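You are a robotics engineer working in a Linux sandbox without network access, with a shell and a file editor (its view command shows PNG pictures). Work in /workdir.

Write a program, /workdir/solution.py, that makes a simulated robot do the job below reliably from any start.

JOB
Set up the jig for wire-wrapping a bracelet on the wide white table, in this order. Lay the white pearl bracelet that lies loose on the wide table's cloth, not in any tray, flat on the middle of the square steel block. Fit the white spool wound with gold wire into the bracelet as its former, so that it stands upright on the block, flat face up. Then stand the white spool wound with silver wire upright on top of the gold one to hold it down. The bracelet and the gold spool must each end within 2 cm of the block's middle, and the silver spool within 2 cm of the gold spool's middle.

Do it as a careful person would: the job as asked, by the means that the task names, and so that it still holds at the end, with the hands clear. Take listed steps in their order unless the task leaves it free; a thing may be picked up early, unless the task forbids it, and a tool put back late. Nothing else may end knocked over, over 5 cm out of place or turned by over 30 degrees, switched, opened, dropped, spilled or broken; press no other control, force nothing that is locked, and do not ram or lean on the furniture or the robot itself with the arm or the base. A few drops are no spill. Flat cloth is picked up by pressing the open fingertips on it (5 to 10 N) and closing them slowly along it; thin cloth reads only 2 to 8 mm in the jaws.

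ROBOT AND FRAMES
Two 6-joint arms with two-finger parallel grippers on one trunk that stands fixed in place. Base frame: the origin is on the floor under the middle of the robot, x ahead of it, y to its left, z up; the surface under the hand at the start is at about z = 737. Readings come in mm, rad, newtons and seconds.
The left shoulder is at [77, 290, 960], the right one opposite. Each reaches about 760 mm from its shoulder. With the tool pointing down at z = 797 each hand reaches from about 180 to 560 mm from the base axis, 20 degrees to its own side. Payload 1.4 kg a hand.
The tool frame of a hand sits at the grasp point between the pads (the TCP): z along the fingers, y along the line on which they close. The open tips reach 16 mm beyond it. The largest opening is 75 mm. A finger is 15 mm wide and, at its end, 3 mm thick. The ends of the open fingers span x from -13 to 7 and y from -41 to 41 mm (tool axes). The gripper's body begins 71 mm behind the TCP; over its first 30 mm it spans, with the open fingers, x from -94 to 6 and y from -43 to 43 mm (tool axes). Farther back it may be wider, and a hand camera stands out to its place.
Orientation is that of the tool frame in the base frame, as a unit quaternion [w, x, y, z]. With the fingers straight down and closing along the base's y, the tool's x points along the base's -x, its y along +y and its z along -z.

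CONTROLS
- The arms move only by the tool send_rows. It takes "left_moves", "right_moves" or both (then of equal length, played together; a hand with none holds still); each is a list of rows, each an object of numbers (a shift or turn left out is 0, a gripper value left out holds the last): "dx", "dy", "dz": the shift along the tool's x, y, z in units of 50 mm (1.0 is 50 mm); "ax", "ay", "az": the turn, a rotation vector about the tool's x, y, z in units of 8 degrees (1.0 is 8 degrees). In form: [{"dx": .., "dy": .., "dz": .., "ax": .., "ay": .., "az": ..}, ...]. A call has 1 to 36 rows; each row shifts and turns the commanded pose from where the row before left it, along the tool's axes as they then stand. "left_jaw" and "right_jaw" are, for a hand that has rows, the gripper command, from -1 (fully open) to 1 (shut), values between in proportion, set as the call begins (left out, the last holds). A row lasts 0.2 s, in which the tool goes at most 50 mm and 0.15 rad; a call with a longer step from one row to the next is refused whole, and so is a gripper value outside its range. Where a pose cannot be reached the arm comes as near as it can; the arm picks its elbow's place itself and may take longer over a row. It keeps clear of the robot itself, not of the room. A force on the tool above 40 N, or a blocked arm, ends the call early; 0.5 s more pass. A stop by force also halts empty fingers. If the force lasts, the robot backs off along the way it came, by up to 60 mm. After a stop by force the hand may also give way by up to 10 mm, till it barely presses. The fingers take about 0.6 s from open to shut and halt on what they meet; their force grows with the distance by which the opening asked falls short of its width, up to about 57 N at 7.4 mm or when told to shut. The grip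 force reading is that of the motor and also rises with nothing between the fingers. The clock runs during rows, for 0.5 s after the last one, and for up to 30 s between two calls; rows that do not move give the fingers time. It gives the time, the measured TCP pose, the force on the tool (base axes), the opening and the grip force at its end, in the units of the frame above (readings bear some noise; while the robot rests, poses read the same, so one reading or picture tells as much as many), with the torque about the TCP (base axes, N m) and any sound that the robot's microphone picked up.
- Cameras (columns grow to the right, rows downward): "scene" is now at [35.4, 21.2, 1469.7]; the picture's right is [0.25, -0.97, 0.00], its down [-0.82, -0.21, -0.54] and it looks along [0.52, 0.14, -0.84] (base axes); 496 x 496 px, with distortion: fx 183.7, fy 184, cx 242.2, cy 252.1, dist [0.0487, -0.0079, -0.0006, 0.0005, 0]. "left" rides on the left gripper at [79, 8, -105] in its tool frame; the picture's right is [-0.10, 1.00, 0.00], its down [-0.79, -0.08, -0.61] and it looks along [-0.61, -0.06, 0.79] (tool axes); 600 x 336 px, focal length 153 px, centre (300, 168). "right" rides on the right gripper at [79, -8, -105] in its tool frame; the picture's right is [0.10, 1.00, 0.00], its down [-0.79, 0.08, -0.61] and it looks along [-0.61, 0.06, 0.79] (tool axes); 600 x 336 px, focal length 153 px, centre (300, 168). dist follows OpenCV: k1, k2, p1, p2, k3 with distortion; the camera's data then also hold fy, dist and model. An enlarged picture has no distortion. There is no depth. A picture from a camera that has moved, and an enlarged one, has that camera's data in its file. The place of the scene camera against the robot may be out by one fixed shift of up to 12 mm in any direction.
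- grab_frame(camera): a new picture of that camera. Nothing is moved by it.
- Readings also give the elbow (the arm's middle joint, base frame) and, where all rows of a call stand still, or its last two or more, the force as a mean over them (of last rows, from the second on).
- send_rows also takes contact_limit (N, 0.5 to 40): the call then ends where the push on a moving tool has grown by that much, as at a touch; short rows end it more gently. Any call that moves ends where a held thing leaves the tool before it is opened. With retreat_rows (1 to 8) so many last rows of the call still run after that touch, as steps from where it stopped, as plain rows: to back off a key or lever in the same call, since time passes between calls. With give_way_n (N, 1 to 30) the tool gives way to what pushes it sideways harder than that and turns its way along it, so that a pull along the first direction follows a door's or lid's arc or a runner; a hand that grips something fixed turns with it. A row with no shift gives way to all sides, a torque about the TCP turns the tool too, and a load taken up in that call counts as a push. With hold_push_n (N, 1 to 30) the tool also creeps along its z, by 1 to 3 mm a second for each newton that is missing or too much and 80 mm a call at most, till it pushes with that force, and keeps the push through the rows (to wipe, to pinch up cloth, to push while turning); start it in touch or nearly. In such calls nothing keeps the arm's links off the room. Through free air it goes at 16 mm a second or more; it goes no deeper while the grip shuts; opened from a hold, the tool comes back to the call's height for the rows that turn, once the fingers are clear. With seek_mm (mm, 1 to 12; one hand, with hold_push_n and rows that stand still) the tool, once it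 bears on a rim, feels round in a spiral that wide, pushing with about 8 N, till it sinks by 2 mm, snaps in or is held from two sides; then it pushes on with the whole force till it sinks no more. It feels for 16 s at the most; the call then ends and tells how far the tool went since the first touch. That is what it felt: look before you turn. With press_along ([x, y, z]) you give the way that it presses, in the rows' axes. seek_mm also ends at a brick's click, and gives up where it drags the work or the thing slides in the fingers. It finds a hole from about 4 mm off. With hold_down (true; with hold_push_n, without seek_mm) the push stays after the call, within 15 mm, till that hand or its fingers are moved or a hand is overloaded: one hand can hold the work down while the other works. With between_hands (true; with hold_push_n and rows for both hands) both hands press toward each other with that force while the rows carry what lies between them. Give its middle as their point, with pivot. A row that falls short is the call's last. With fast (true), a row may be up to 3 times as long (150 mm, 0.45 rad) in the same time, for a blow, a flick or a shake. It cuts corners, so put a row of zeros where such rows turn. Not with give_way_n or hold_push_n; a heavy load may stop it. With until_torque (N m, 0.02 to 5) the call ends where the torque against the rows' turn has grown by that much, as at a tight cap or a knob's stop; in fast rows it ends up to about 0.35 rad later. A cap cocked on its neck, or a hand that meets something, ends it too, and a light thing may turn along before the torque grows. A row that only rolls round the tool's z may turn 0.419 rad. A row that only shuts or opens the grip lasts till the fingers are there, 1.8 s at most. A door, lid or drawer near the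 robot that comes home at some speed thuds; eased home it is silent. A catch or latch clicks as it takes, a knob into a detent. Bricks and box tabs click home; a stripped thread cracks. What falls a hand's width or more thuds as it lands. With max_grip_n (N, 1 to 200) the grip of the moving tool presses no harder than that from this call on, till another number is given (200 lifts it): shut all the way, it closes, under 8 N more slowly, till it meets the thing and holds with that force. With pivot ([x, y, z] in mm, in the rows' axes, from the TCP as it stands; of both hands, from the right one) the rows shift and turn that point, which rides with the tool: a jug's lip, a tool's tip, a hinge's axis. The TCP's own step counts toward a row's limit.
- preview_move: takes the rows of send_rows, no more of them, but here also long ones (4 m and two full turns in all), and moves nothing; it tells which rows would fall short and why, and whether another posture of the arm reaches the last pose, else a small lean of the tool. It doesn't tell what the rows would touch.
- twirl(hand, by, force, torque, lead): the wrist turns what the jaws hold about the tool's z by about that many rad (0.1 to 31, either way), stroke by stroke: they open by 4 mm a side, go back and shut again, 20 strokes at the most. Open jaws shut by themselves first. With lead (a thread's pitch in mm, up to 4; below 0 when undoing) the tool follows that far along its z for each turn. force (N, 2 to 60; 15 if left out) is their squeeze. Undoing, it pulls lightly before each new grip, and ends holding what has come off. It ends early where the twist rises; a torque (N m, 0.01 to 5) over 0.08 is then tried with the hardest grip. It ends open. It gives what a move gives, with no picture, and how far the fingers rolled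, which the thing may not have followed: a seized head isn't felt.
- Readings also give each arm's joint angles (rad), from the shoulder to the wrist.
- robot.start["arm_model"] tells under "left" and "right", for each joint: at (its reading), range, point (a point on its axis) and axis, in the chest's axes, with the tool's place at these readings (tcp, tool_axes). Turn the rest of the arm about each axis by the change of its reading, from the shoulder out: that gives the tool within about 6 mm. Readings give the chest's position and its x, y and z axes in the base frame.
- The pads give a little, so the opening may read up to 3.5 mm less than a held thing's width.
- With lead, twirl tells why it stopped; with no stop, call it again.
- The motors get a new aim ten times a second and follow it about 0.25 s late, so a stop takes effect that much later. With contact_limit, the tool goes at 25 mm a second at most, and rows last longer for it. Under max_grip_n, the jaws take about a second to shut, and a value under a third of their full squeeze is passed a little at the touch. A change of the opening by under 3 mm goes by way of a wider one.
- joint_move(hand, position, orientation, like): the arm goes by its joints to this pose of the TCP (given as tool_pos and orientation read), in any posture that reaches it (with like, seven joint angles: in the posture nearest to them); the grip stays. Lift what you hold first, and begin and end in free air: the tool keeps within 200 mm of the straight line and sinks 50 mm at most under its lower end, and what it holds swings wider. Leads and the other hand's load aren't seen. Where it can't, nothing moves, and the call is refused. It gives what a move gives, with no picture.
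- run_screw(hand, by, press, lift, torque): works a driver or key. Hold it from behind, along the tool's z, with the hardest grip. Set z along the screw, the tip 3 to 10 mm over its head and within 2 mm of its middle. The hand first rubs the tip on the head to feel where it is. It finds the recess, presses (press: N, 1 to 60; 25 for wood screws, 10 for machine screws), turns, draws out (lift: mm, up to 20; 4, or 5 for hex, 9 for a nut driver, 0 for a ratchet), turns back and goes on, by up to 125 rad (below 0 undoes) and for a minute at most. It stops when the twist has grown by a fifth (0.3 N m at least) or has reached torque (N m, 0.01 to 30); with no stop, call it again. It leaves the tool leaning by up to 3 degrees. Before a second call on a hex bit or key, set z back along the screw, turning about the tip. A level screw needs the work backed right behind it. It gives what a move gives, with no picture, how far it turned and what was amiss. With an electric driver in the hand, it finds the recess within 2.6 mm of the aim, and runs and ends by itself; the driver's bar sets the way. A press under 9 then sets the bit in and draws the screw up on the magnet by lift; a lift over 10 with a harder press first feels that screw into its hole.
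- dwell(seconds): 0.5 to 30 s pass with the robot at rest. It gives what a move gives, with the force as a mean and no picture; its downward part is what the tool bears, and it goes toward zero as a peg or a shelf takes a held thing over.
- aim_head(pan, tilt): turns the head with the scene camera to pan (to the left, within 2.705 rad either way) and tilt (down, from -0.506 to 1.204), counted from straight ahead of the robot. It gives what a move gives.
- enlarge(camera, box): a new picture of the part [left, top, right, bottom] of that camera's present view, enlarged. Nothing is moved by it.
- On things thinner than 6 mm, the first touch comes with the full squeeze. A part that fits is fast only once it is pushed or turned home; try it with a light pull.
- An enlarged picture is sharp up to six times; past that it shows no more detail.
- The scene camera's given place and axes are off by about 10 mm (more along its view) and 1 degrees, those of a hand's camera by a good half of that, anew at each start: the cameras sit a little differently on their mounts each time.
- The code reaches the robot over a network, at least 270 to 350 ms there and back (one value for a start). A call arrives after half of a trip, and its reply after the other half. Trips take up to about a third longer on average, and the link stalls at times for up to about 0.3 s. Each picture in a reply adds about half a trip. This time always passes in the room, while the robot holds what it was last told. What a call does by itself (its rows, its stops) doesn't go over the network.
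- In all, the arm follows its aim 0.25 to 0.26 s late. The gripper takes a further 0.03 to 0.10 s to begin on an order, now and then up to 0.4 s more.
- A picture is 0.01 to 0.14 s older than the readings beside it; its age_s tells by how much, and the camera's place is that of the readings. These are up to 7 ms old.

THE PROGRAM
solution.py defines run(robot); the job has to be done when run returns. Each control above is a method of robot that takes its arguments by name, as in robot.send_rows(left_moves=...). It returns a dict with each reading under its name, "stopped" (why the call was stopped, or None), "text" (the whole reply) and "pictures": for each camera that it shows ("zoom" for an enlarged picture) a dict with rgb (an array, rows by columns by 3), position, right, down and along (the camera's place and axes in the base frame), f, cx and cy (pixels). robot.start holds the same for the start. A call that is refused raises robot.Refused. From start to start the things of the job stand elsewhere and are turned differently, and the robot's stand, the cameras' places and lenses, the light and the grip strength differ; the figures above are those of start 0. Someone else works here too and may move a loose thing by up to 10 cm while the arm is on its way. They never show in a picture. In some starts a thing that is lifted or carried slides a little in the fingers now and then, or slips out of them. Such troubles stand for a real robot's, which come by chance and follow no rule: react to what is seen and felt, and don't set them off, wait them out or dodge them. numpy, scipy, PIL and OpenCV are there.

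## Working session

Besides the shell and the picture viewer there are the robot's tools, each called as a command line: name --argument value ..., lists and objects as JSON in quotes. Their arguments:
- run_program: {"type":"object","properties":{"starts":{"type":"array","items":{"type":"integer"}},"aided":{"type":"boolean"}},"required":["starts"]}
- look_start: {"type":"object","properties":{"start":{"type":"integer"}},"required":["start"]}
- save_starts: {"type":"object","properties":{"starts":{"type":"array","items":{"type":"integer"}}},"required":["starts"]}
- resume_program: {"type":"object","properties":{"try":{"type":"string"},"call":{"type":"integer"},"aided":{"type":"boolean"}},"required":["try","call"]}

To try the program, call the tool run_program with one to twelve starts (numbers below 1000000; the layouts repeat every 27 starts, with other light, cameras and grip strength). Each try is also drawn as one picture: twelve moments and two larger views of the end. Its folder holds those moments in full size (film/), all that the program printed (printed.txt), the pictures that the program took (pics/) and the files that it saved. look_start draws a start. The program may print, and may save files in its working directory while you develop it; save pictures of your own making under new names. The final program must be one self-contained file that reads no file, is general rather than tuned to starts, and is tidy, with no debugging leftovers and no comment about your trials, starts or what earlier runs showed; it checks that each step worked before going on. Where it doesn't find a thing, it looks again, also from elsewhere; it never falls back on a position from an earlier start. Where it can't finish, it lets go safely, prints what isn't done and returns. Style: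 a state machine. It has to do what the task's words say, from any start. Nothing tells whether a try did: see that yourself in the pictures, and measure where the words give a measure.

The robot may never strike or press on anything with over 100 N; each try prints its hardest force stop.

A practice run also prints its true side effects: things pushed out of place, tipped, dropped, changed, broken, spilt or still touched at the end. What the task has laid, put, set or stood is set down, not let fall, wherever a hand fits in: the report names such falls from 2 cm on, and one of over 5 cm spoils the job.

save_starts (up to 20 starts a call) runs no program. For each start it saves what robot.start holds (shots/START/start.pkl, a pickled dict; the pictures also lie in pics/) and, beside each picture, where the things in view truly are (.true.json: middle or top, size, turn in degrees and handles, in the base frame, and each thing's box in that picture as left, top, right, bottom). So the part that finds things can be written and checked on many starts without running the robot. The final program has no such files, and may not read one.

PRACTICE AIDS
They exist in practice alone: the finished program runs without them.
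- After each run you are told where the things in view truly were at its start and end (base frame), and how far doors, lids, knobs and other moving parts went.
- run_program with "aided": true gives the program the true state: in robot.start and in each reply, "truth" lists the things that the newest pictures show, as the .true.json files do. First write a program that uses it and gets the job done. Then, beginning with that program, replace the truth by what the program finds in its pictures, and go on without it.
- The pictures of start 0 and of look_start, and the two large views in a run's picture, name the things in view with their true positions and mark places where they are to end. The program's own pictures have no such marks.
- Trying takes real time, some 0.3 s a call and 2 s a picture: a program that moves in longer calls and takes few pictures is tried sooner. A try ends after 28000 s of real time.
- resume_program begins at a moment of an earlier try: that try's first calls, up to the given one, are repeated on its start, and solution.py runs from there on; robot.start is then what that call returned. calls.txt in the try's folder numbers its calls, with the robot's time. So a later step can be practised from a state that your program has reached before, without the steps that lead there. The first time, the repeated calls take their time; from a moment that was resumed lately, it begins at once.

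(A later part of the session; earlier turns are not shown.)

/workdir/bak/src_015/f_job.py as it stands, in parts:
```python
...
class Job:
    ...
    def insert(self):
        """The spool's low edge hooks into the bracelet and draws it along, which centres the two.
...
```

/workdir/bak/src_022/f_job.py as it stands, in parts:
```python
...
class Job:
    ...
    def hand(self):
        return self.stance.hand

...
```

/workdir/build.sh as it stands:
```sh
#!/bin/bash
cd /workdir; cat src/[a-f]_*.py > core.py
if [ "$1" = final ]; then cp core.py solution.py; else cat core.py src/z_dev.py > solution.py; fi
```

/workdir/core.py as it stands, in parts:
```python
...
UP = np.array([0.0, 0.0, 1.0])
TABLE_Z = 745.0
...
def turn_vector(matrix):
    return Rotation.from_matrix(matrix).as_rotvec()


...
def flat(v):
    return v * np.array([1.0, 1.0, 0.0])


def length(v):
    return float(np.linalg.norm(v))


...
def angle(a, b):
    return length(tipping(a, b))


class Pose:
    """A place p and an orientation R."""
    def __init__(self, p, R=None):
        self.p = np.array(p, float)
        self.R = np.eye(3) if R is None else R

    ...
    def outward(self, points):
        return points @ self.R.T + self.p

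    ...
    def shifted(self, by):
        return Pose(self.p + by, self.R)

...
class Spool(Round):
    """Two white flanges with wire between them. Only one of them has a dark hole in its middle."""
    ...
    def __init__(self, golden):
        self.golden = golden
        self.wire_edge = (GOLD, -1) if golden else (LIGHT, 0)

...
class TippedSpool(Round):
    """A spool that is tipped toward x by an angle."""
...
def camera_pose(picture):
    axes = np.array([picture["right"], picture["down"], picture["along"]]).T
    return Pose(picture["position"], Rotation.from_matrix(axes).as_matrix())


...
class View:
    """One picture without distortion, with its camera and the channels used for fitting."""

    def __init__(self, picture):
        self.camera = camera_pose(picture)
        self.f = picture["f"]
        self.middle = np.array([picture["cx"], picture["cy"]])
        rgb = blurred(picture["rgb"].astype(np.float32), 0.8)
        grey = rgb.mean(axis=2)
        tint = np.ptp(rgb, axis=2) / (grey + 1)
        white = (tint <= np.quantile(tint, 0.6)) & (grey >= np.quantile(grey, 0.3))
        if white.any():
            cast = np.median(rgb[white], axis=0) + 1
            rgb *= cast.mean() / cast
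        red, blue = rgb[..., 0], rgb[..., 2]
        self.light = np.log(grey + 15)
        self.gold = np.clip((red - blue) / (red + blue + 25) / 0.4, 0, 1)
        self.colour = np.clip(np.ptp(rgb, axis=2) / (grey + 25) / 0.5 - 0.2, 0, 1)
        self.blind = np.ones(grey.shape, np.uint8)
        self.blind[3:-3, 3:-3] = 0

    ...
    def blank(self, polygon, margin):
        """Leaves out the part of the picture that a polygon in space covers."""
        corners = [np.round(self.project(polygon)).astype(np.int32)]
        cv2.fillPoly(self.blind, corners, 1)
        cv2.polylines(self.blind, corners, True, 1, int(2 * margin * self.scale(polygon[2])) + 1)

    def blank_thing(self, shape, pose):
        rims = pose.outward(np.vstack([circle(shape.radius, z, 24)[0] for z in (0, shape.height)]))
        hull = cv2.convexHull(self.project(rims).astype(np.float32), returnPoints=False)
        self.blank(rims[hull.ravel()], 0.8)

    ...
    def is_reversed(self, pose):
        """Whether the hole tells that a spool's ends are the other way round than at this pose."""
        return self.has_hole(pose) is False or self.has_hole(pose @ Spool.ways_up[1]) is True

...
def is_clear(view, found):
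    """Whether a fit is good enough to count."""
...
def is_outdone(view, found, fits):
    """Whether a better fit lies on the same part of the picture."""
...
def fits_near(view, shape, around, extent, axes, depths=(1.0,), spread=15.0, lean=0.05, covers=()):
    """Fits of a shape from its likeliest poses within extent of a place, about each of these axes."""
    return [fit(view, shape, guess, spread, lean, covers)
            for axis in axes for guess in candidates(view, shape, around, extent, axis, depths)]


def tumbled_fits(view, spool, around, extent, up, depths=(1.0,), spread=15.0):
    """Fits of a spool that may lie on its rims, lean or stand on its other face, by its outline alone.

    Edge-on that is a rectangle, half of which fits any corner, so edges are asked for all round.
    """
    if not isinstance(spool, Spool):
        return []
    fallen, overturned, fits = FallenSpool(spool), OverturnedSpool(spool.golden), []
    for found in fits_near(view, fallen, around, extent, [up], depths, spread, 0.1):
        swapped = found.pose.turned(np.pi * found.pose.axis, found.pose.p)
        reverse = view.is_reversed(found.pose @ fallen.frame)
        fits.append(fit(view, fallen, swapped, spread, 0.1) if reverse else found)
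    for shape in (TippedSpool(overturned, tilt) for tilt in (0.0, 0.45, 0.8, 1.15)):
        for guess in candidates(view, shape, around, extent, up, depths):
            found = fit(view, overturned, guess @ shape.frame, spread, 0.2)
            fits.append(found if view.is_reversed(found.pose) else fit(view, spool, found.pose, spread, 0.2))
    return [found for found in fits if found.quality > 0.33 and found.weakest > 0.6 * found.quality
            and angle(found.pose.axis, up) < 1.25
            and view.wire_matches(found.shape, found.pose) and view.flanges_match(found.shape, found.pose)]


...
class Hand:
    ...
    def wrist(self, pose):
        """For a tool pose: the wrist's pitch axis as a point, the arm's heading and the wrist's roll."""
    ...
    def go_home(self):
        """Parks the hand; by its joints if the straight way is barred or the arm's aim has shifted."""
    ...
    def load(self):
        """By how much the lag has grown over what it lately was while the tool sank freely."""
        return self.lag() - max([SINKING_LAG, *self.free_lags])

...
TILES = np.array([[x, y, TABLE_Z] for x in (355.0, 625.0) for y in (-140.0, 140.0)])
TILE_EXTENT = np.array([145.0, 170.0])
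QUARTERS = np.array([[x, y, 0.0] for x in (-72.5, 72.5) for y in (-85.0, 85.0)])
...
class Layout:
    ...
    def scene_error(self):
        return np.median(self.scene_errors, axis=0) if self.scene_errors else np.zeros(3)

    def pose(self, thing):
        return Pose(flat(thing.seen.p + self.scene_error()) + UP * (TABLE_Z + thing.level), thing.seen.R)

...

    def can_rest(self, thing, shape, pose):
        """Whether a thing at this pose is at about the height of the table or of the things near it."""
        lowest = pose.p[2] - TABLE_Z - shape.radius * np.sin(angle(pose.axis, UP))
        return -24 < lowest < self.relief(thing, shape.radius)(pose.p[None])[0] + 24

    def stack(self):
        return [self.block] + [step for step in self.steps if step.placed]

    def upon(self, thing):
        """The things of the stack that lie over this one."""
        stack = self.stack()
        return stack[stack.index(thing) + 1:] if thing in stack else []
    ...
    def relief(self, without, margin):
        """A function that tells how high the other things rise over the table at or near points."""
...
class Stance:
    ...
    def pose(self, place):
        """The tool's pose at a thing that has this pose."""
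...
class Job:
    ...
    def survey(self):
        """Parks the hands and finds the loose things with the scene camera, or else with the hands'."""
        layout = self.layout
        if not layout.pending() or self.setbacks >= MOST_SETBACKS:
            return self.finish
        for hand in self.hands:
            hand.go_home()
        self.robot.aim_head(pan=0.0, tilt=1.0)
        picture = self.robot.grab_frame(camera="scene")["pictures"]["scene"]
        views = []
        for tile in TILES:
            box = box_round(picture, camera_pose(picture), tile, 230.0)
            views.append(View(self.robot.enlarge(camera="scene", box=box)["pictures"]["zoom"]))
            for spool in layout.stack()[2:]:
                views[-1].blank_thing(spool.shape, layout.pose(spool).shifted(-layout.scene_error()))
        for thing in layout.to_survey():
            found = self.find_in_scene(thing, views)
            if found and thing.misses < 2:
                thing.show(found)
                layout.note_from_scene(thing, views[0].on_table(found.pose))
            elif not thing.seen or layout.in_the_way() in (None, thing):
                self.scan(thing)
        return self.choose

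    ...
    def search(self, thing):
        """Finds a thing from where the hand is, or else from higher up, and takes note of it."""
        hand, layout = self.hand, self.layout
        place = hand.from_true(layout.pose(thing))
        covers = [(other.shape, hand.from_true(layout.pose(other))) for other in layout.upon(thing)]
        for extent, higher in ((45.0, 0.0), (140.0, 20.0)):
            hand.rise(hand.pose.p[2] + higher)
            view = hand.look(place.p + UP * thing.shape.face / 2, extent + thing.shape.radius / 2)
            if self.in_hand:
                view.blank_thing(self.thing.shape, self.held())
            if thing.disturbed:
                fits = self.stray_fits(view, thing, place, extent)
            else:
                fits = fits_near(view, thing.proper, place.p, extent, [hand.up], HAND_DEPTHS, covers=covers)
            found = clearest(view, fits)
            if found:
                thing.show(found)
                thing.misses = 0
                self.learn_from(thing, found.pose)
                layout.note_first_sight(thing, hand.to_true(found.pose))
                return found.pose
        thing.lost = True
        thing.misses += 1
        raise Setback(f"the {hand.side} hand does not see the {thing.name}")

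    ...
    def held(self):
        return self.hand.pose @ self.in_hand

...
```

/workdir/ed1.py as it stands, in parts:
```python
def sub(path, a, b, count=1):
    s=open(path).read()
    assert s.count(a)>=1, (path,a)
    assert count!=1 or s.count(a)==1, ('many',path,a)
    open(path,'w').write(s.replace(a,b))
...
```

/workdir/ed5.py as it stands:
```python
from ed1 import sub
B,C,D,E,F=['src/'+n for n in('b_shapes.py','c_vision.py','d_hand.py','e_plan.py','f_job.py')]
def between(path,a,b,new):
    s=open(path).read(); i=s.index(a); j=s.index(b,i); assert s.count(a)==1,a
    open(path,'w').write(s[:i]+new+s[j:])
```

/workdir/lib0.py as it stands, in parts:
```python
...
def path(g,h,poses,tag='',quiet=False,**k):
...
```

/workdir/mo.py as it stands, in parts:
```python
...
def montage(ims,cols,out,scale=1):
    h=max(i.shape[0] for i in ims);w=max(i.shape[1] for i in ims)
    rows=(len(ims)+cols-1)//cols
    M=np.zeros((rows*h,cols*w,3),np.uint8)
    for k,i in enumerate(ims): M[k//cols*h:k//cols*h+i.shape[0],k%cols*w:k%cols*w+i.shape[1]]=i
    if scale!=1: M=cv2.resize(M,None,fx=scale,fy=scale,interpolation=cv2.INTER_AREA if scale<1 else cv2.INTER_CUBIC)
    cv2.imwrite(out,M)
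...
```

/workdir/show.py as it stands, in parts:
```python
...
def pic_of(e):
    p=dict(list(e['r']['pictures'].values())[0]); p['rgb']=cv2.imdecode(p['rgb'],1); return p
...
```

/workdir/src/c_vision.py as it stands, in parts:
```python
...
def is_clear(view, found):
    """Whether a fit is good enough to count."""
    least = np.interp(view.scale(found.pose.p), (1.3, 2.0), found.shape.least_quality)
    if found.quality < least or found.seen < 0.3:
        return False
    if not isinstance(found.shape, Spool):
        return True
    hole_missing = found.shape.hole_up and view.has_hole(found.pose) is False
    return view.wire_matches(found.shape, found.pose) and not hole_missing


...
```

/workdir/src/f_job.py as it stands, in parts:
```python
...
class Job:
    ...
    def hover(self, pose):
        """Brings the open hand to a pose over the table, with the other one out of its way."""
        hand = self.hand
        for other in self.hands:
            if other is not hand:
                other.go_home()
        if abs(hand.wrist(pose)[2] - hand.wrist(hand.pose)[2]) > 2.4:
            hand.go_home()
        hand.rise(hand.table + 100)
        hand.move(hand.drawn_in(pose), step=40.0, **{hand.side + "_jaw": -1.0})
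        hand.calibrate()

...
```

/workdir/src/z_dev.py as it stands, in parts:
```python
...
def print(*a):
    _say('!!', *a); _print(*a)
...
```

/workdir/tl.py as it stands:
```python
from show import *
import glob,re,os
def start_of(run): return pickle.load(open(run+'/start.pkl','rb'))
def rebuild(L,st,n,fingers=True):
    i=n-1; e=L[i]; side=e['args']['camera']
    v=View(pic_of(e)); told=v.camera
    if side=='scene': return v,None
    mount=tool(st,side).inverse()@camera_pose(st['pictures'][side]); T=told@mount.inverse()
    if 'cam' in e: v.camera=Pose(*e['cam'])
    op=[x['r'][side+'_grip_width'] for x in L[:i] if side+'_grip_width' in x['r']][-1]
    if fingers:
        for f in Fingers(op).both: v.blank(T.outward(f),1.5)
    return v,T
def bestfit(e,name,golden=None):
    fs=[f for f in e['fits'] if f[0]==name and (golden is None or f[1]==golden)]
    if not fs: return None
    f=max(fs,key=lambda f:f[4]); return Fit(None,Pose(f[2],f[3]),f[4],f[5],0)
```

run_program --starts '[22,4,39]' --aided true

```text
start 22: the program ran to its end; ended at 948 s after 530 calls; force stops 0; side effects: none; picture: runs/031_start22/film.png
truly, at the start (base frame, mm): pearl bracelet middle [469.0, -133.0, 749.0], turned 112.0 degrees; steel bench block middle [433.0, -10.0, 755.0], turned 72.0 degrees; wire spool middle [567.0, 23.0, 758.0], turned 81.0 degrees; wire spool middle [369.0, 119.0, 758.0], turned 55.0 degrees; silicone mat middle [460.0, 361.0, 746.0], turned 7.0 degrees; lemon napkin middle [460.0, 361.0, 745.0], its own corners [[334.0, 214.0, 745.0], [579.0, 208.0, 745.0], [586.0, 508.0, 745.0], [341.0, 514.0, 745.0]], 100% lying open; silicone mat middle [450.0, -360.0, 746.0], turned -1.0 degrees; gingham napkin middle [450.0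, -360.0, 745.0], its own corners [[324.0, -507.0, 745.0], [569.0, -513.0, 745.0], [576.0, -213.0, 745.0], [331.0, -207.0, 745.0]], 100% lying open; stirring stick middle [647.0, 163.0, 746.0], turned 25.0 degrees; stirring stick middle [662.0, 170.0, 746.0], turned 25.0 degrees; stirring stick middle [631.0, -451.0, 746.0], turned 13.0 degrees; jet lighter middle [778.0, -286.0, 799.0], turned 93.0 degrees; stirring stick middle [647.0, -448.0, 746.0], turned 13.0 degrees
truly, at the end (base frame, mm): pearl bracelet middle [434.0, -3.0, 769.0], turned 115.0 degrees; steel bench block middle [433.0, -10.0, 755.0], turned 72.0 degrees; wire spool middle [434.0, -3.0, 778.0], turned 70.0 degrees; wire spool middle [435.0, -2.0, 804.0], turned 25.0 degrees; silicone mat middle [450.0, -360.0, 746.0], turned -1.0 degrees; gingham napkin middle [450.0, -360.0, 745.0], its own corners [[324.0, -507.0, 745.0], [569.0, -513.0, 745.0], [576.0, -213.0, 745.0], [331.0, -207.0, 745.0]], 100% lying open; silicone mat middle [460.0, 361.0, 746.0], turned 7.0 degrees; lemon napkin middle [460.0, 361.0, 745.0], its own corners [[334.0, 214.0, 745.0], [579.0, 208.0, 745.0], [586.0, 508.0, 745.0], [341.0, 514.0, 745.0]], 100% lying open; resin bottle cap middle [457.0, -635.0, 806.0], turned -17.0 degrees; small resin bottle middle [457.0, -635.0, 770.0], turned -17.0 degrees; ultraviolet torch button middle [514.0, -687.0, 838.0], slid to -0.0 (shut 0.0, open 2.0); ultraviolet torch button middle [513.0, 692.0, 838.0], slid to -0.0 (shut 0.0, open 2.0); stirring stick middle [631.0, -451.0, 746.0], turned 13.0 degrees; resin bottle cap middle [572.0, 653.0, 806.0], turned 39.0 degrees; ultraviolet torch middle [514.0, -687.0, 790.0], turned 48.0 degrees; stirring stick middle [647.0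, -448.0, 746.0], turned 13.0 degrees
truly, parts that move: ultraviolet torch button slides from 0 (shut) to 2 (open) mm: -0 at the start, -0 to -0 on the way, -0 at the end
descend: the silver spool is no longer where it was seen
DROP silv 0, -10.0, 755.0]t0 wire [434.0, -2.0, 778.0]t0 wire [344.0, 22.0, 773.0]t90
carry: dropped by the probe
lift: the left arm stopped: stopped in row 6 (left hand): the held thing left the tool; the commanded pose is now the measured one
DROP silv 0, -10.0, 755.0]t0 wire [434.0, -3.0, 778.0]t0 wire [469.0, 74.0, 773.0]t90
carry: dropped by the probe
approach: the left arm stopped: out of reach
approach: the left arm stopped: out of reach
approach: the left arm stopped: out of reach
approach: the left hand does not see the silver spool
approach: the left arm stopped: out of reach
approach: the left hand does not see the silver spool
approach: the left hand does not see the silver spool
The jig is set up.

start 4: the program ran to its end; ended at 583 s after 396 calls; force stops 0; side effects: none; picture: runs/031_start4/film.png
truly, at the start (base frame, mm): pearl bracelet middle [552.0, -123.0, 749.0], turned -166.0 degrees; steel bench block middle [383.0, -52.0, 755.0], turned -108.0 degrees; wire spool middle [495.0, 90.0, 758.0], turned -180.0 degrees; wire spool middle [389.0, 101.0, 758.0], turned -164.0 degrees; silicone mat middle [460.0, 311.0, 746.0], turned 7.0 degrees; lemon napkin middle [460.0, 311.0, 745.0], its own corners [[334.0, 164.0, 745.0], [579.0, 158.0, 745.0], [586.0, 458.0, 745.0], [341.0, 464.0, 745.0]], 100% lying open; silicone mat middle [450.0, -410.0, 746.0], turned -1.0 degrees; gingham napkin middle [450.0, -410.0, 745.0], its own corners [[324.0, -557.0, 745.0], [569.0, -563.0, 745.0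], [576.0, -263.0, 745.0], [331.0, -257.0, 745.0]], 100% lying open; stirring stick middle [647.0, 113.0, 746.0], turned 25.0 degrees; stirring stick middle [662.0, 120.0, 746.0], turned 25.0 degrees
truly, at the end (base frame, mm): pearl bracelet middle [379.0, -47.0, 769.0], turned -157.0 degrees; steel bench block middle [383.0, -52.0, 755.0], turned -108.0 degrees; wire spool middle [379.0, -47.0, 778.0], turned 158.0 degrees; wire spool middle [377.0, -49.0, 804.0], turned -173.0 degrees; silicone mat middle [450.0, -410.0, 746.0], turned -1.0 degrees; gingham napkin middle [450.0, -410.0, 745.0], its own corners [[324.0, -557.0, 745.0], [569.0, -563.0, 745.0], [576.0, -263.0, 745.0], [331.0, -257.0, 745.0]], 100% lying open; silicone mat middle [460.0, 311.0, 746.0], turned 7.0 degrees; lemon napkin middle [460.0, 311.0, 745.0], its own corners [[334.0, 164.0, 745.0], [579.0, 158.0, 745.0], [586.0, 458.0, 745.0], [341.0, 464.0, 745.0]], 100% lying open; resin bottle cap middle [457.0, -685.0, 806.0], turned -17.0 degrees; resin bottle cap middle [572.0, 603.0, 806.0], turned 39.0 degrees; ultraviolet torch middle [513.0, 642.0, 790.0], turned 61.0 degrees; small resin bottle middle [457.0, -685.0, 770.0], turned -17.0 degrees; small resin bottle middle [572.0, 603.0, 770.0], turned 39.0 degrees; stirring stick middle [631.0, -501.0, 746.0], turned 13.0 degrees; ultraviolet torch button middle [514.0, -737.0, 838.0], slid to -0.0 (shut 0.0, open 2.0); stirring stick middle [647.0, -498.0, 746.0], turned 13.0 degrees
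truly, parts that move: ultraviolet torch button slides from 0 (shut) to 2 (open) mm: -0 at the start, -0 to -0 on the way, -0 at the end
DROP silv , -52.0, 755.0]t0 wire [379.0, -47.0, 778.0]t0 wire [405.0, 47.0, 773.0]t90
carry: dropped by the probe
DROP silv , -52.0, 755.0]t0 wire [379.0, -47.0, 778.0]t0 wire [394.0, 46.0, 773.0]t90
carry: dropped by the probe
lift: the left arm stopped: stopped in row 6 (left hand): the held thing left the tool; the commanded pose is now the measured one
lift: the right arm stopped: stopped in row 5 (right hand): the held thing left the tool; the commanded pose is now the measured one
The jig is set up.

start 39: the program ran to its end; ended at 1124 s after 640 calls; force stops 0; side effects: none; picture: runs/031_start39/film.png
truly, at the start (base frame, mm): pearl bracelet middle [573.0, -140.0, 749.0], turned -165.0 degrees; steel bench block middle [474.0, 27.0, 755.0], turned 30.0 degrees; wire spool middle [631.0, 14.0, 758.0], turned -49.0 degrees; wire spool middle [470.0, 159.0, 758.0], turned 8.0 degrees; resin bottle cap middle [557.0, -635.0, 806.0], turned -17.0 degrees; small resin bottle middle [557.0, -635.0, 770.0], turned -17.0 degrees; necklace cord middle [511.0, -706.0, 746.0]; silicone mat middle [550.0, -360.0, 746.0], turned -1.0 degrees; gingham napkin middle [550.0, -360.0, 745.0], its own corners [[424.0, -507.0, 745.0], [669.0, -513.0, 745.0], [676.0, -213.0, 745.0], [431.0, -207.0, 745.0]], 100% lying open; ultraviolet torch middle [614.0, -687.0, 790.0], turned 48.0 degrees; silicone mat middle [560.0, 361.0, 746.0], turned 7.0 degrees; lemon napkin middle [560.0, 361.0, 745.0], its own corners [[434.0, 214.0, 745.0], [679.0, 208.0, 745.0], [686.0, 508.0, 745.0], [441.0, 514.0, 745.0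]], 100% lying open
truly, at the end (base frame, mm): pearl bracelet middle [473.0, 29.0, 769.0], turned -141.0 degrees; steel bench block middle [474.0, 27.0, 755.0], turned 30.0 degrees; wire spool middle [473.0, 29.0, 778.0], turned -64.0 degrees; wire spool middle [481.0, 22.0, 804.0], turned 59.0 degrees; silicone mat middle [550.0, -360.0, 746.0], turned -1.0 degrees; gingham napkin middle [550.0, -360.0, 745.0], its own corners [[424.0, -507.0, 745.0], [669.0, -513.0, 745.0], [676.0, -213.0, 745.0], [431.0, -207.0, 745.0]], 100% lying open; silicone mat middle [560.0, 361.0, 746.0], turned 7.0 degrees; lemon napkin middle [560.0, 361.0, 745.0], its own corners [[434.0, 214.0, 745.0], [679.0, 208.0, 745.0], [686.0, 508.0, 745.0], [441.0, 514.0, 745.0]], 100% lying open; resin bottle cap middle [557.0, -635.0, 806.0], turned -17.0 degrees; small resin bottle middle [557.0, -635.0, 770.0], turned -17.0 degrees; necklace cord middle [511.0, -706.0, 746.0]
truly, parts that move: ultraviolet torch button slides from 0 (shut) to 2 (open) mm: -0 at the start, -0 to -0 on the way, -0 at the end
lift: the left arm stopped: stopped in row 1 (left hand): the held thing left the tool; the commanded pose is now the measured one
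DROP silv , 27.0, 755.0]t0 wire [473.0, 29.0, 778.0]t0 wire [398.0, 113.0, 758.0]t180
carry: dropped by the probe
approach: the left hand does not see the silver spool
approach: the left hand does not see the silver spool
approach: the left hand does not see the silver spool
approach: the left hand does not see the silver spool
approach: the left hand does not see the silver spool
approach: the left hand does not see the silver spool
DROP silv , 27.0, 755.0]t0 wire [473.0, 29.0, 778.0]t0 wire [577.0, 110.0, 758.0]t180
carry: dropped by the probe
approach: the right hand does not see the silver spool
turn_over: the left arm stopped: stopped in row 1 (left hand): the held thing left the tool; the commanded pose is now the measured one
The jig is set up.
```

```bash
cd /workdir; grep -v " mv " runs/031_start22/trace.txt | grep -E "^!!|scene|choose|search|DROP" | tail -42 | cut -c1-210; echo; grep -v " mv " runs/031_start39/trace.txt | grep -E "^!!|scene|choose|search|DROP" | sed -n '16,60p' | cut -c1-200
```

```text
!! lift: the left arm stopped: stopped in row 6 (left hand): the held thing left the tool; the commanded pose is now the measured one
  search silver spool [333.6 143.9 743.3] lean [-3.1  0.4] 272 Ov0.15/1.0 Sp0.15/1.0 Ov0.32/1.0 Ov0.40/1.0 Ov0.28/1.0 mount [ 2.9 -7.1  5.4]
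  search steel block [435.5 -10.2 739.7] lean [-1.4  0.2] 276 Bl0.56/0.8 Bl0.43/0.8 Bl0.46/0.8 Bl0.34/0.8 mount [0.3 1.1 2.1]
choose silver spool left tilt 12 swing 0 0.0 spot None [array([434.1, -10.5]), array([434.2,  -4.3]), array([436. ,  -2.6]), array([333.6, 143.9])] [ 12.9 -11.4   0. ]
  search silver spool [334.3 142.7 743.2] lean [-3.1 -0. ] 287 Ov0.24/1.0 Ov0.43/1.0 Sp0.37/1.0 Ov0.43/1.0 Sp0.36/1.0 mount [ 2.9 -7.1  5.4]
DROP silv [449.3  48.3 744.4] pearl[434.0, -3.0, 769.0]t0 steel[433.0, -10.0, 755.0]t0 wire [434.0, -3.0, 778.0]t0 wire [469.0, 74.0, 773.0]t90
!! carry: dropped by the probe
  search silver spool [444.8 -26.  781.9] lean [-52.2 -43.6] 317 Ov0.09/1.0 Sp0.11/1.0 Ov0.08/1.0 Sp0.08/1.0 Ov0.12/1.0 mount [ 2.9 -7.1  5.4]
  search steel block [434.9 -10.2 740. ] lean [-1.5  0.5] 321 Bl0.56/0.8 Bl0.46/0.8 Bl0.17/0.9 Bl0.38/0.8 mount [0.3 1.1 2.1]
choose silver spool right tilt 50 swing 75 0.0 spot [433.6 135.  745. ] [array([434.9, -10.1]), array([433.6,  -4.5]), array([435.5,  -2.8]), array([444.8, -26. ])] [ 12.9 -11.4   0. ]
  search silver spool [466.   75.6 734.3] lean [-2.2  1. ] 334 Sp0.14/1.0 Ov0.16/1.0 Sp0.15/1.0 Ov0.11/1.0 Sp0.13/1.0 mount [0.3 1.1 2.1]
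choose silver spool left tilt -28 swing 0 0.0 spot [433.6 135.  745. ] [array([434.9, -10.1]), array([433.6,  -4.5]), array([435.5,  -2.8]), array([466. ,  75.6])] [ 12.9 -11.4   0. ]
  search silver spool [436.5  -7.4 777. ] lean [ 2.2 -2. ] 339 Ov0.11/1.0 Ov0.08/1.0 Ov0.09/1.0 Ov0.10/1.0 Sp0.11/1.0 mount [ 2.9 -7.1  5.4]
choose silver spool left tilt 12 swing 0 0.0 spot None [array([434.9, -10.1]), array([433.6,  -4.5]), array([435.5,  -2.8]), array([436.5,  -7.4])] [ 12.9 -11.4   0. ]
!! approach: the left arm stopped: out of reach
choose silver spool left tilt 12 swing 0 0.0 spot None [array([434.9, -10.1]), array([433.6,  -4.5]), array([435.5,  -2.8]), array([436.5,  -7.4])] [ 12.9 -11.4   0. ]
  search silver spool [465.6  62.8 735.8] lean [-2.8  1.3] 352 Sp0.25/1.0 Ov0.36/1.0 Sp0.42/1.0 Ov0.09/1.0 Sp0.10/1.0 mount [ 2.9 -7.1  5.4]
choose silver spool left tilt -28 swing 0 0.0 spot [433.6 135.  745. ] [array([434.9, -10.1]), array([433.6,  -4.5]), array([435.5,  -2.8]), array([465.6,  62.8])] [ 12.9 -11.4   0. ]
!! approach: the left arm stopped: out of reach
choose silver spool left tilt -28 swing 0 0.0 spot [433.6 135.  745. ] [array([434.9, -10.1]), array([433.6,  -4.5]), array([435.5,  -2.8]), array([465.6,  62.8])] [ 12.9 -11.4   0. ]
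  search silver spool [433.5  -9.8 774. ] lean [-1.3  4.7] 366 Ov0.09/0.9 Ov0.12/0.9 Ov0.12/0.9 Ov0.13/0.9 Ov0.11/0.9 mount [ 2.9 -7.1  5.4]
choose silver spool left tilt 12 swing 0 0.0 spot None [array([434.9, -10.1]), array([433.6,  -4.5]), array([435.5,  -2.8]), array([433.5,  -9.8])] [ 12.9 -11.4   0. ]
!! approach: the left arm stopped: out of reach
choose silver spool left tilt 12 swing 0 0.0 spot None [array([434.9, -10.1]), array([433.6,  -4.5]), array([435.5,  -2.8]), array([433.5,  -9.8])] [ 12.9 -11.4   0. ]
!! approach: the left hand does not see the silver spool
  scene silver spool [450.8  78.5] FALLEN 58Fall q 0.00 other 0.62
choose silver spool left tilt -28 swing 0 0.0 spot [433.6 135.  745. ] [array([434.9, -10.1]), array([433.6,  -4.5]), array([435.5,  -2.8]), array([463.7,  67.1])] [ 12.9 -11.4   0. ]
  search silver spool [436.4  -5.6 778. ] lean [3.3 0.1] 392 Ov0.07/0.9 Ov0.10/0.9 Ov0.08/0.9 Ov0.09/0.9 Ov0.10/1.0 mount [ 2.9 -7.1  5.4]
choose silver spool left tilt 12 swing 0 0.0 spot None [array([434.9, -10.1]), array([433.6,  -4.5]), array([435.5,  -2.8]), array([436.4,  -5.6])] [ 12.9 -11.4   0. ]
!! approach: the left arm stopped: out of reach
choose silver spool left tilt 12 swing 0 0.0 spot None [array([434.9, -10.1]), array([433.6,  -4.5]), array([435.5,  -2.8]), array([436.4,  -5.6])] [ 12.9 -11.4   0. ]
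!! approach: the left hand does not see the silver spool
  scene silver spool [450.8  78.5] FALLEN 58Fall q 0.00 other 0.62
choose silver spool left tilt -28 swing 0 0.0 spot [433.6 135.  745. ] [array([434.9, -10.1]), array([433.6,  -4.5]), array([435.5,  -2.8]), array([463.7,  67.1])] [ 12.9 -11.4   0. ]
!! approach: the left hand does not see the silver spool
choose silver spool right tilt 40 swing 0 0.0 spot [433.6 135.  745. ] [array([434.9, -10.1]), array([433.6,  -4.5]), array([435.5,  -2.8]), array([463.1,  71.1])] [ 12.9 -11.4   0. ]
  search silver spool [470.9  76.4 741.8] lean [-0.6  0.2] 435 Sp0.11/1.0 Ov0.09/1.0 Sp0.11/1.0 Ov0.09/1.0 Ov0.06/1.0 mount [0.3 1.1 2.1]
  scene silver spool [ 398.4 -141.9]  q 0.00 other 0.41
choose silver spool right tilt 12 swing 0 0.0 spot None [array([434.9, -10.1]), array([433.6,  -4.5]), array([435.5,  -2.8]), array([ 411.3, -153.3])] [ 12.9 -11.4   0. ]
  search silver spool [ 410.  -155.4  740.3] lean [-0.6  0.8] 482 Sp0.63/1.0 Sp0.63/1.0 Sp0.63/1.0 Sp0.63/1.0 mount [0.3 1.1 2.1]
  search bracelet [432.   -3.7 763.8] lean [0.  1.1] 507 Br0.55/0.6 Br0.55/0.6 Br0.14/0.4 Br0.55/0.6 mount [0.3 1.1 2.1]
!! The jig is set up.

!! lift: the left arm stopped: stopped in row 1 (left hand): the held thing left the tool; the commanded pose is now the measured one
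  search silver spool [469.2 152.  743.2] lean [-2.1 -2.3] 175 Sp0.21/1.0 Ov0.21/1.0 Ov0.24/1.0 Ov0.18/1.0 Ov0.27/1.0 mount [-0.5 -1.5  6.5]
  search steel block [474.9  14.  746.7] lean [-2.9 -1.6] 178 Bl0.55/0.8 Bl0.56/0.8 Bl0.38/0.8 Bl0.33/0.8 mount [-0.5 -1.5  6.5]
choose silver spool left tilt 12 swing 0 0.0 spot None [array([474.9,  13.9]), array([474. ,  16.7]), array([475.1,  15.9]), array([469.2, 152. ])] [ 16.8 -19.2   0. ]
  search silver spool [470.4 150.  743.4] lean [-1.9 -2.2] 189 Ov0.43/1.0 Sp0.37/1.0 Ov0.43/1.0 Sp0.37/1.0 Ov0.14/1.0 mount [-0.5 -1.5  6.5]
DROP silv [445.8  43.6 745. ] pearl[473.0, 29.0, 769.0]t0 steel[474.0, 27.0, 755.0]t0 wire [473.0, 29.0, 778.0]t0 wire [398.0, 113.0, 758.0]t180
!! carry: dropped by the probe
  search silver spool [460.6  22.7 781.9] lean [0.2 5.9] 219 Sp0.10/1.0 Ov0.05/1.0 Ov0.06/1.0 Ov0.05/1.0 Ov0.06/1.0 mount [-0.5 -1.5  6.5]
  search steel block [476.   11.8 746.7] lean [-1.8 -1.7] 221 Bl0.56/0.9 Bl0.41/0.8 Bl0.31/0.8 Bl0.43/0.8 mount [-0.5 -1.5  6.5]
choose silver spool left tilt 14 swing 0 0.0 spot None [array([476. ,  11.8]), array([473.2,  16.1]), array([474.5,  15.1]), array([460.6,  22.7])] [ 16.8 -19.2   0. ]
!! approach: the left hand does not see the silver spool
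  scene silver spool [490.6  50.3]  q 0.11 other 0.64
choose silver spool left tilt 46 swing 0 0.0 spot None [array([476. ,  11.8]), array([473.2,  16.1]), array([474.5,  15.1]), array([507.4,  31. ])] [ 16.8 -19.2   0. ]
!! approach: the left hand does not see the silver spool
choose silver spool left tilt 50 swing 0 0.0 spot [ 402.6 -120.   745. ] [array([476. ,  11.8]), array([473.2,  16.1]), array([474.5,  15.1]), array([402.6,  95.4])] [ 16.8 -19.2   0. ]
!! approach: the left hand does not see the silver spool
  scene silver spool [490.6  50.2]  q 0.39 other 0.65
choose silver spool left tilt 46 swing 0 0.0 spot None [array([476. ,  11.8]), array([473.2,  16.1]), array([474.5,  15.1]), array([507.4,  31. ])] [ 16.8 -19.2   0. ]
!! approach: the left hand does not see the silver spool
choose silver spool left tilt 50 swing 0 0.0 spot [ 404.9 -120.   745. ] [array([476. ,  11.8]), array([473.2,  16.1]), array([474.5,  15.1]), array([404.9,  95. ])] [ 16.8 -19.2   0. ]
!! approach: the left hand does not see the silver spool
  scene silver spool [490.6  50.3]  q 0.38 other 0.64
choose silver spool left tilt 46 swing 0 0.0 spot None [array([476. ,  11.8]), array([473.2,  16.1]), array([474.5,  15.1]), array([507.4,  31. ])] [ 16.8 -19.2   0. ]
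!! approach: the left hand does not see the silver spool
choose silver spool left tilt 50 swing 0 0.0 spot [ 396.4 -120.   745. ] [array([476. ,  11.8]), array([473.2,  16.1]), array([474.5,  15.1]), array([396.4,  95.8])] [ 16.8 -19.2   0. ]
  search silver spool [403.3  99.4 753. ] lean [ 0.5 -2.5] 324 Ov0.11/1.0 Sp0.11/1.0 Ov0.12/0.9 Sp0.12/1.0 Ov0.10/1.0 mount [-0.5 -1.5  6.5]
choose silver spool left tilt 40 swing 0 0.0 spot [ 388.5 -105.   745. ] [array([476. ,  11.8]), array([473.2,  16.1]), array([474.5,  15.1]), array([388.5, 149.9])] [ 16.8 -19.2   0. ]
  search silver spool [391.9 145.4 742.8] lean [-2.  -1.8] 370 Ov0.12/1.0 Ov0.22/1.0 Ov0.21/1.0 Ov0.21/1.0 Ov0.21/1.0 mount [-0.5 -1.5  6.5]
  scene silver spool [366.5 160.6]  q 0.58 other 0.60
choose silver spool left tilt 12 swing 0 0.0 spot None [array([476. ,  11.8]), array([473.2,  16.1]), array([474.5,  15.1]), array([383.3, 141.4])] [ 16.8 -19.2   0. ]
  search silver spool [384.9 135.6 743.7] lean [-2.4 -1.9] 409 Sp0.36/1.0 Sp0.64/1.0 Sp0.64/1.0 Sp0.64/1.0 mount [-0.5 -1.5  6.5]
DROP silv [514.2  53.7 745.2] pearl[473.0, 29.0, 769.0]t0 steel[474.0, 27.0, 755.0]t0 wire [473.0, 29.0, 778.0]t0 wire [577.0, 110.0, 758.0]t180
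!! carry: dropped by the probe
  search silver spool [485.9   4.2 778.2] lean [-47.  -43.3] 440 Ov0.27/0.9 Ov0.20/1.0 Ov0.19/1.0 Ov0.16/1.0 Ov0.20/1.0 mount [-0.5 -1.5  6.5]
  search steel block [475.7  12.  746.3] lean [-1.7 -1.8] 442 Bl0.51/0.8 Bl0.58/0.8 Bl0.39/0.8 Bl0.23/0.9 mount [-0.5 -1.5  6.5]
choose silver spool right tilt -40 swing -106 0.0 spot [ 440. -135.  745.] [array([475.9,  11.9]), array([472.6,  16. ]), array([474.1,  15.3]), array([485.9,   4.2])] [ 18.4 -23.9   0. ]
!! approach: the right hand does not see the silver spool
  scene silver spool [490.6  50.2]  q 0.32 other 0.66
choose silver spool left tilt 48 swing 0 0.0 spot None [array([475.9,  11.9]), array([472.6,  16. ]), array([474.1,  15.3]), array([509. ,  26.3])] [ 18.4 -23.9   0. ]
  search silver spool [582.5  98.6 749.5] lean [-2.  -2.8] 467 Ov0.15/1.0 Ov0.22/1.0 Ov0.22/1.0 Ov0.19/1.0 Ov0.24/1.0 mount [-0.5 -1.5  6.5]
choose silver spool left tilt 50 swing 0 0.0 spot [ 440. -135.  745.] [array([475.9,  11.9]), array([472.6,  16. ]), array([474.1,  15.3]), array([582.5,  98.6])] [ 18.4 -23.9   0. ]
  search silver spool [583.9  99.7 753.5] lean [-1.5 -2.4] 469 Ov0.16/1.0 Ov0.10/1.0 Ov0.07/1.0 Ov0.10/1.0 Ov0.15/1.0 mount [-0.5 -1.5  6.5]
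!! turn_over: the left arm stopped: stopped in row 1 (left hand): the held thing left the tool; the commanded pose is now the measured one
  search silver spool [576.2 102.3 752.9] lean [-1.5 -2.1] 495 Ov0.16/1.0 Ov0.11/1.0 Ov0.16/1.0 Ov0.23/1.0 Ov0.13/1.0 mount [-0.5 -1.5  6.5]
  search steel block [475.7  11.4 746.2] lean [-1.7 -1.5] 498 Bl0.56/0.9 Bl0.44/0.8 Bl0.17/0.8 Bl0.18/0.8 mount [-0.5 -1.5  6.5]
```

```bash
cd /workdir && cat > /tmp/a.py <<'EOF'
import sys; sys.path.insert(0,'/workdir')
from tl import *
L=load('runs/031_start22')
for e in L[333:352]:
    r=e['r']; 
    if e['call']=='enlarge': print(e['n'],'enl'); continue
    side='left'
    print(e['n'],e['call'],[k+':'+str(len(v)) for k,v in e['args'].items() if 'moves' in k], r.get('left_tool_pos'), r.get('left_joint angles'))
    if 'out of reach' in r['text']: print('    ',[l for l in r['text'].split('\n') if 'reach' in l])
L=load('runs/031_start39'); st=start_of('runs/031_start39')
for e in L[222:245]:
    if e['call']=='enlarge' and e['args']['camera']=='scene' and e['fits']:
        for f in sorted(e['fits'],key=lambda f:-f[4])[:8]: print(e['n'],f[0],f[1],f[2].round(),round(f[4],2),round(f[5],2),np.degrees(angle(f[3][:,2],UP)).round())
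EOF
python3 /tmp/a.py; grep -n "held" runs/027_start4[1-5]/trace.txt | grep -o "Sp[0-9.]*/[0-9.]*$" | cut -d/ -f2 | sort | uniq -c
```

```text
334 enl
335 send_rows ['right_moves:23'] [334.5, 395.7, 1002.2] [-0.293, 0.232, 0.0, 1.478, 1.428, 1.566, -0.297]
336 send_rows ['left_moves:13'] [471.0, 89.2, 872.5] [0.218, 1.026, 0.0, 0.909, 1.377, 1.059, 1.201]
337 enl
338 send_rows ['left_moves:3'] [473.9, 88.1, 895.3] [0.218, 1.023, 0.0, 0.82, 1.459, 1.059, 1.203]
339 enl
340 send_rows ['left_moves:20'] [463.8, 67.7, 891.6] [0.311, 1.08, 0.0, 0.665, 1.51, 1.171, 0.955]
     ['left hand out of reach, approached as far as the arm can: row 5 (row 5: joint 4 at its end (1 is at the shoulder); short by 6.0 mm and 0.105 rad)']
341 send_rows ['left_moves:2'] [463.8, 67.8, 891.4] [0.311, 1.082, 0.0, 0.665, 1.51, 1.171, 0.955]
342 send_rows ['left_moves:11'] [332.9, 403.5, 1002.5] [-0.314, 0.25, 0.0, 1.456, 1.447, 1.574, -0.314]
343 aim_head [] [332.9, 403.4, 1002.5] [-0.314, 0.25, 0.0, 1.456, 1.447, 1.574, -0.314]
344 grab_frame [] None None
345 enl
346 enl
347 enl
348 enl
349 send_rows ['left_moves:12'] [424.5, -5.9, 902.7] [0.716, 0.833, 0.0, 0.942, 1.15, 1.625, 0.016]
350 enl
351 send_rows ['left_moves:3'] [424.3, -4.8, 926.9] [0.714, 0.838, 0.0, 0.836, 1.251, 1.625, 0.014]
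352 enl
242 Spool False [474.  44. 741.] 0.64 0.28 2.0
242 OverturnedSpool False [469.  43. 748.] 0.63 0.33 3.0
242 Spool False [469.  44. 748.] 0.6 0.3 0.0
242 FallenSpool False [480.   6. 757.] 0.59 0.62 18.0
242 OverturnedSpool False [ 401. -233.  784.] 0.49 1.0 62.0
242 Spool False [ 400. -231.  788.] 0.48 1.0 61.0
242 OverturnedSpool False [ 402. -268.  782.] 0.47 1.0 62.0
242 Spool False [ 400. -267.  785.] 0.47 1.0 62.0
      1 0.5
      6 0.6
     13 0.7
     32 0.8
     58 0.9
```

```bash
cd /workdir && cat > /tmp/e.py <<'EOF'
import sys; sys.path.insert(0,'/workdir')
from ed5 import *
sub(F,'''        if abs(hand.wrist(pose)[2] - hand.wrist(hand.pose)[2]) > 2.4:
            hand.go_home()''','''        if length(turn_vector(pose.R @ hand.pose.R.T)) > 0.6:
            hand.go_home()''')
sub(C,'''    if found.quality < least or found.seen < 0.3:
        return False
    if not isinstance(found.shape, Spool):''','''    if found.quality < least or found.seen < found.shape.least_seen:
        return False
    if not isinstance(found.shape, Spool):''')
EOF
grep -n "seen" src/c_vision.py src/f_job.py | grep -v '"""' ; for r in runs/02[5-7]_*; do grep -E "^  (held|track|search)" $r/trace.txt; done | grep -E "held|spool" | grep -oE "Sp0\.[3-9][0-9]/[0-9.]+" | cut -d/ -f2 | sort | uniq -c
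```

```text
src/c_vision.py:3:Fit = namedtuple("Fit", "shape pose quality seen weakest")
src/c_vision.py:207:    has found a clear edge, weakest is that of its worst half, and seen is the share in sight.
src/c_vision.py:253:    if found.quality < least or found.seen < 0.3:
src/c_vision.py:266:    return any(other.quality > found.quality and other.seen >= 0.3
src/f_job.py:78:            elif not thing.seen or layout.in_the_way() in (None, thing):
src/f_job.py:88:            last = flat(thing.seen.p) + UP * TABLE_Z
src/f_job.py:183:                if found.seen > 0.55 and layout.can_rest(thing, found.shape, hand.to_true(found.pose))]
src/f_job.py:199:            raise Setback(f"the {thing.name} is no longer where it was seen")
src/f_job.py:222:            raise Setback(f"the {self.thing.name} is not seen in the hand")
      2 0.3
     13 0.4
     62 0.5
    229 0.6
    341 0.7
   1033 0.8
   1670 0.9
    534 1.0
```

```bash
cd /workdir && cat > /tmp/e.py <<'EOF'
import sys; sys.path.insert(0,'/workdir')
from ed5 import *
sub(F,'''        if abs(hand.wrist(pose)[2] - hand.wrist(hand.pose)[2]) > 2.4:
            hand.go_home()''','''        if length(turn_vector(pose.R @ hand.pose.R.T)) > 0.6:
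            hand.go_home()''')
sub(C,'''Fit = namedtuple("Fit", "shape pose quality seen weakest")
''','''Fit = namedtuple("Fit", "shape pose quality seen weakest")
PARTLY_SEEN, WELL_SEEN = 0.3, 0.55   # how much of a known or a lost thing's outline must be in sight
''')
sub(C,'''    def __init__(self, picture):
        self.camera = camera_pose(picture)
''','''    def __init__(self, picture, least_seen=PARTLY_SEEN):
        self.camera, self.least_seen = camera_pose(picture), least_seen
''')
sub(C,'found.seen < 0.3:','found.seen < view.least_seen:')
sub(C,'other.seen >= 0.3','other.seen >= view.least_seen')
sub(F,'''["pictures"]["zoom"]))
            for spool''','''["pictures"]["zoom"], WELL_SEEN))
            for spool''')
sub(F,'found.seen > 0.55','found.seen > WELL_SEEN')
between(E,'''    def can_rest(self''','''    def stack(self):''','''    def can_rest(self, thing, shape, pose):
        """Whether a thing at this pose is on the table or the things near it, and inside no spool."""
        middle = pose.outward(UP * shape.height / 2)
        for spool in self.stack()[2:]:
            offset = middle - self.pose(spool).p
            if length(flat(offset)) < Spool.radius + 6 and offset[2] < Spool.height + 7:
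                return False
        lowest = pose.p[2] - TABLE_Z - shape.radius * np.sin(angle(pose.axis, UP))
        return -24 < lowest < self.relief(thing, shape.radius)(pose.p[None])[0] + 24

''')
EOF
python3 /tmp/e.py; ./build.sh;  awk 'length>110{print FILENAME": "FNR": "length}' core.py; cat > /tmp/a.py <<'EOF'
import sys; sys.path.insert(0,'/workdir')
from tl import *
import types
L=load('runs/031_start39'); st=start_of('runs/031_start39')
for n0 in (239,):
  es=[e for e in L[n0-3:n0+6] if e['call']=='enlarge' and e['args']['camera']=='scene']; print([e['n'] for e in es])
  views=[View(pic_of(e),WELL_SEEN) for e in es]
  for v in views: v.blank_thing(Spool(True),Pose([474.5-16.8,15.1+19.2,765]))
  sp=Spool(False); spread=(20.,20.,25.); ims=[]
  for view,tile,e in zip(views,TILES,es):
    fs=fits_near(view,sp,tile,TILE_EXTENT,[UP],spread=spread,lean=0.01)
    for part in QUARTERS: fs+=tumbled_fits(view,sp,tile+part,TILE_EXTENT/2,UP,[1],spread)
    for f in fs:
        if f.quality>0.3: print(type(f.shape).__name__,f.pose.p.round(),np.degrees(angle(f.pose.axis,UP)).round(),round(f.quality,2),round(f.seen,2),round(f.weakest,2),is_clear(view,f),is_outdone(view,f,fs))
    im=pic_of(e)['rgb'].copy(); im[view.blind>0]//=2; ims.append(im)
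  montage(ims,2,'v/m.png',1.0)
EOF
python3 /tmp/a.py
```

```text
[239, 240, 241, 242]
Spool [469.  44. 748.] 0.0 0.58 0.31 0.38 False False
Spool [390. 128. 732.] 0.0 0.43 1.0 0.36 False False
OverturnedSpool [376. 121. 756.] 7.0 0.35 1.0 0.21 True True
Spool [472.  48. 774.] 58.0 0.36 0.65 0.25 True False
```

View /workdir/v/m.png

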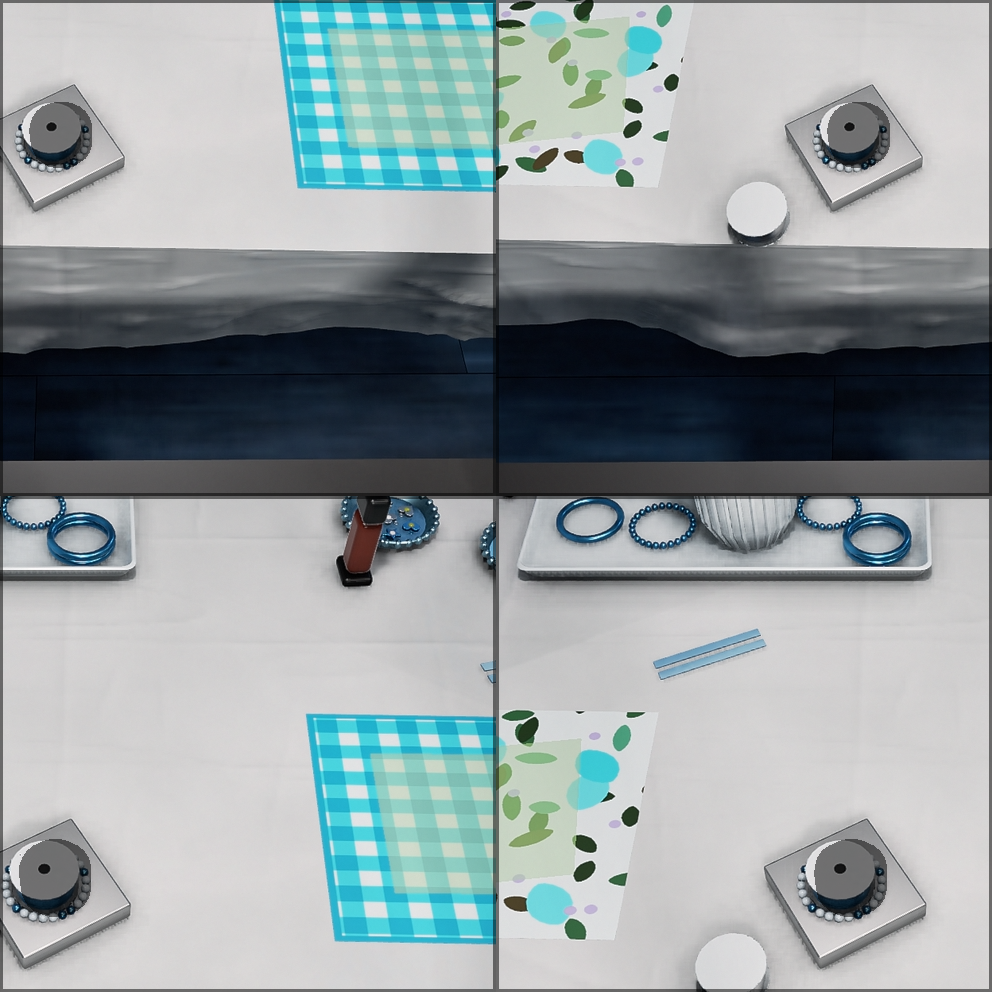

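```bash
cd /workdir && cat > /tmp/e.py <<'EOF'
import sys; sys.path.insert(0,'/workdir')
from ed5 import *
sub(C,'''    def blank_thing(self, shape, pose):''','''    def blank_thing(self, shape, pose, margin):''')
sub(C,'''self.blank(rims[hull.ravel()], 0.8)''','''self.blank(rims[hull.ravel()], margin)''')
sub(F,'''view.blank_thing(self.thing.shape, self.held())''','''view.blank_thing(self.thing.shape, self.held(), 0.8)''')
sub(F,'''.shifted(-layout.scene_error()))''','''.shifted(-layout.scene_error()), 10.0)''')
sub(C,'''    for shape in (TippedSpool(overturned, tilt)''','''    fits += [found for found in fits_near(view, overturned, around, extent, [up], depths, spread, 0.03)
             if view.is_reversed(found.pose)]
    for shape in (TippedSpool(overturned, tilt)''')
EOF
python3 /tmp/e.py; ./build.sh;  awk 'length>110{print FILENAME": "FNR": "length}' core.py; sed -i 's/765\]))/765]),10.)/' /tmp/a.py; python3 /tmp/a.py; python3 t_set3.py 2>&1 | grep -v "^   "; python3 t_set.py | head -1; (python3 t_set2.py 0 > s0.txt 2>&1 &  python3 t_set2.py 1 > s1.txt 2>&1 &) ; sleep 240; tail -n 2 s0.txt s1.txt; head -n1 s0.txt; wc -l s0.txt
```

```text
[239, 240, 241, 242]
FallenSpool [490.  21. 743.] 5.0 0.47 0.26 0.31 False False
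Spool [390. 128. 732.] 0.0 0.43 1.0 0.36 False True
OverturnedSpool [390. 128. 732.] 1.0 0.52 1.0 0.41 True False
OverturnedSpool [376. 121. 756.] 7.0 0.35 1.0 0.21 True True
FallenSpool [486.  25. 745.] 0.0 0.45 0.25 0.36 False False
Spool [482.  28. 767.] 71.0 0.42 0.29 0.36 False False
now {'good': 82, 'bad': 5, 'none': 82}
noA {'good': 82, 'bad': 5, 'none': 82}
strictA {'good': 82, 'bad': 4, 'none': 83}
noA seen {'good': 82, 'bad': 4, 'none': 83}
A seen {'good': 82, 'bad': 5, 'none': 82}
strictA seen {'good': 82, 'bad': 3, 'none': 84}
noA seen rest2 {'good': 82, 'bad': 4, 'none': 83}
246
==> s0.txt <==
runs/029_start4 363 3.2
runs/029_start4 380 3.2

==> s1.txt <==
runs/029_start6 122 3.0
runs/030_start0 106 3.3
86
44 s0.txt
```

```bash
cd /workdir && sleep 200; wc -l s0.txt s1.txt; pgrep -f t_set2; python3 t_set3.py 2>&1 | cut -c1-220
```

```text
  81 s0.txt
  76 s1.txt
 157 total
8618
8619
now {'good': 79, 'bad': 4, 'none': 73}
noA {'good': 79, 'bad': 3, 'none': 74}
strictA {'good': 79, 'bad': 3, 'none': 74}
noA seen {'good': 79, 'bad': 2, 'none': 75}
A seen {'good': 79, 'bad': 3, 'none': 74}
strictA seen {'good': 79, 'bad': 2, 'none': 75}
    030_start0 427 S 180 bad TF q0.40 w0.29 s1.00 low16 r0/46/0 lean90 d145 | true None
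    030_start22 415 S 180 bad TO q0.48 w0.29 s1.00 low11 r46/46/46 lean68 d131 | true None
noA seen rest2 {'good': 79, 'bad': 2, 'none': 75}
```

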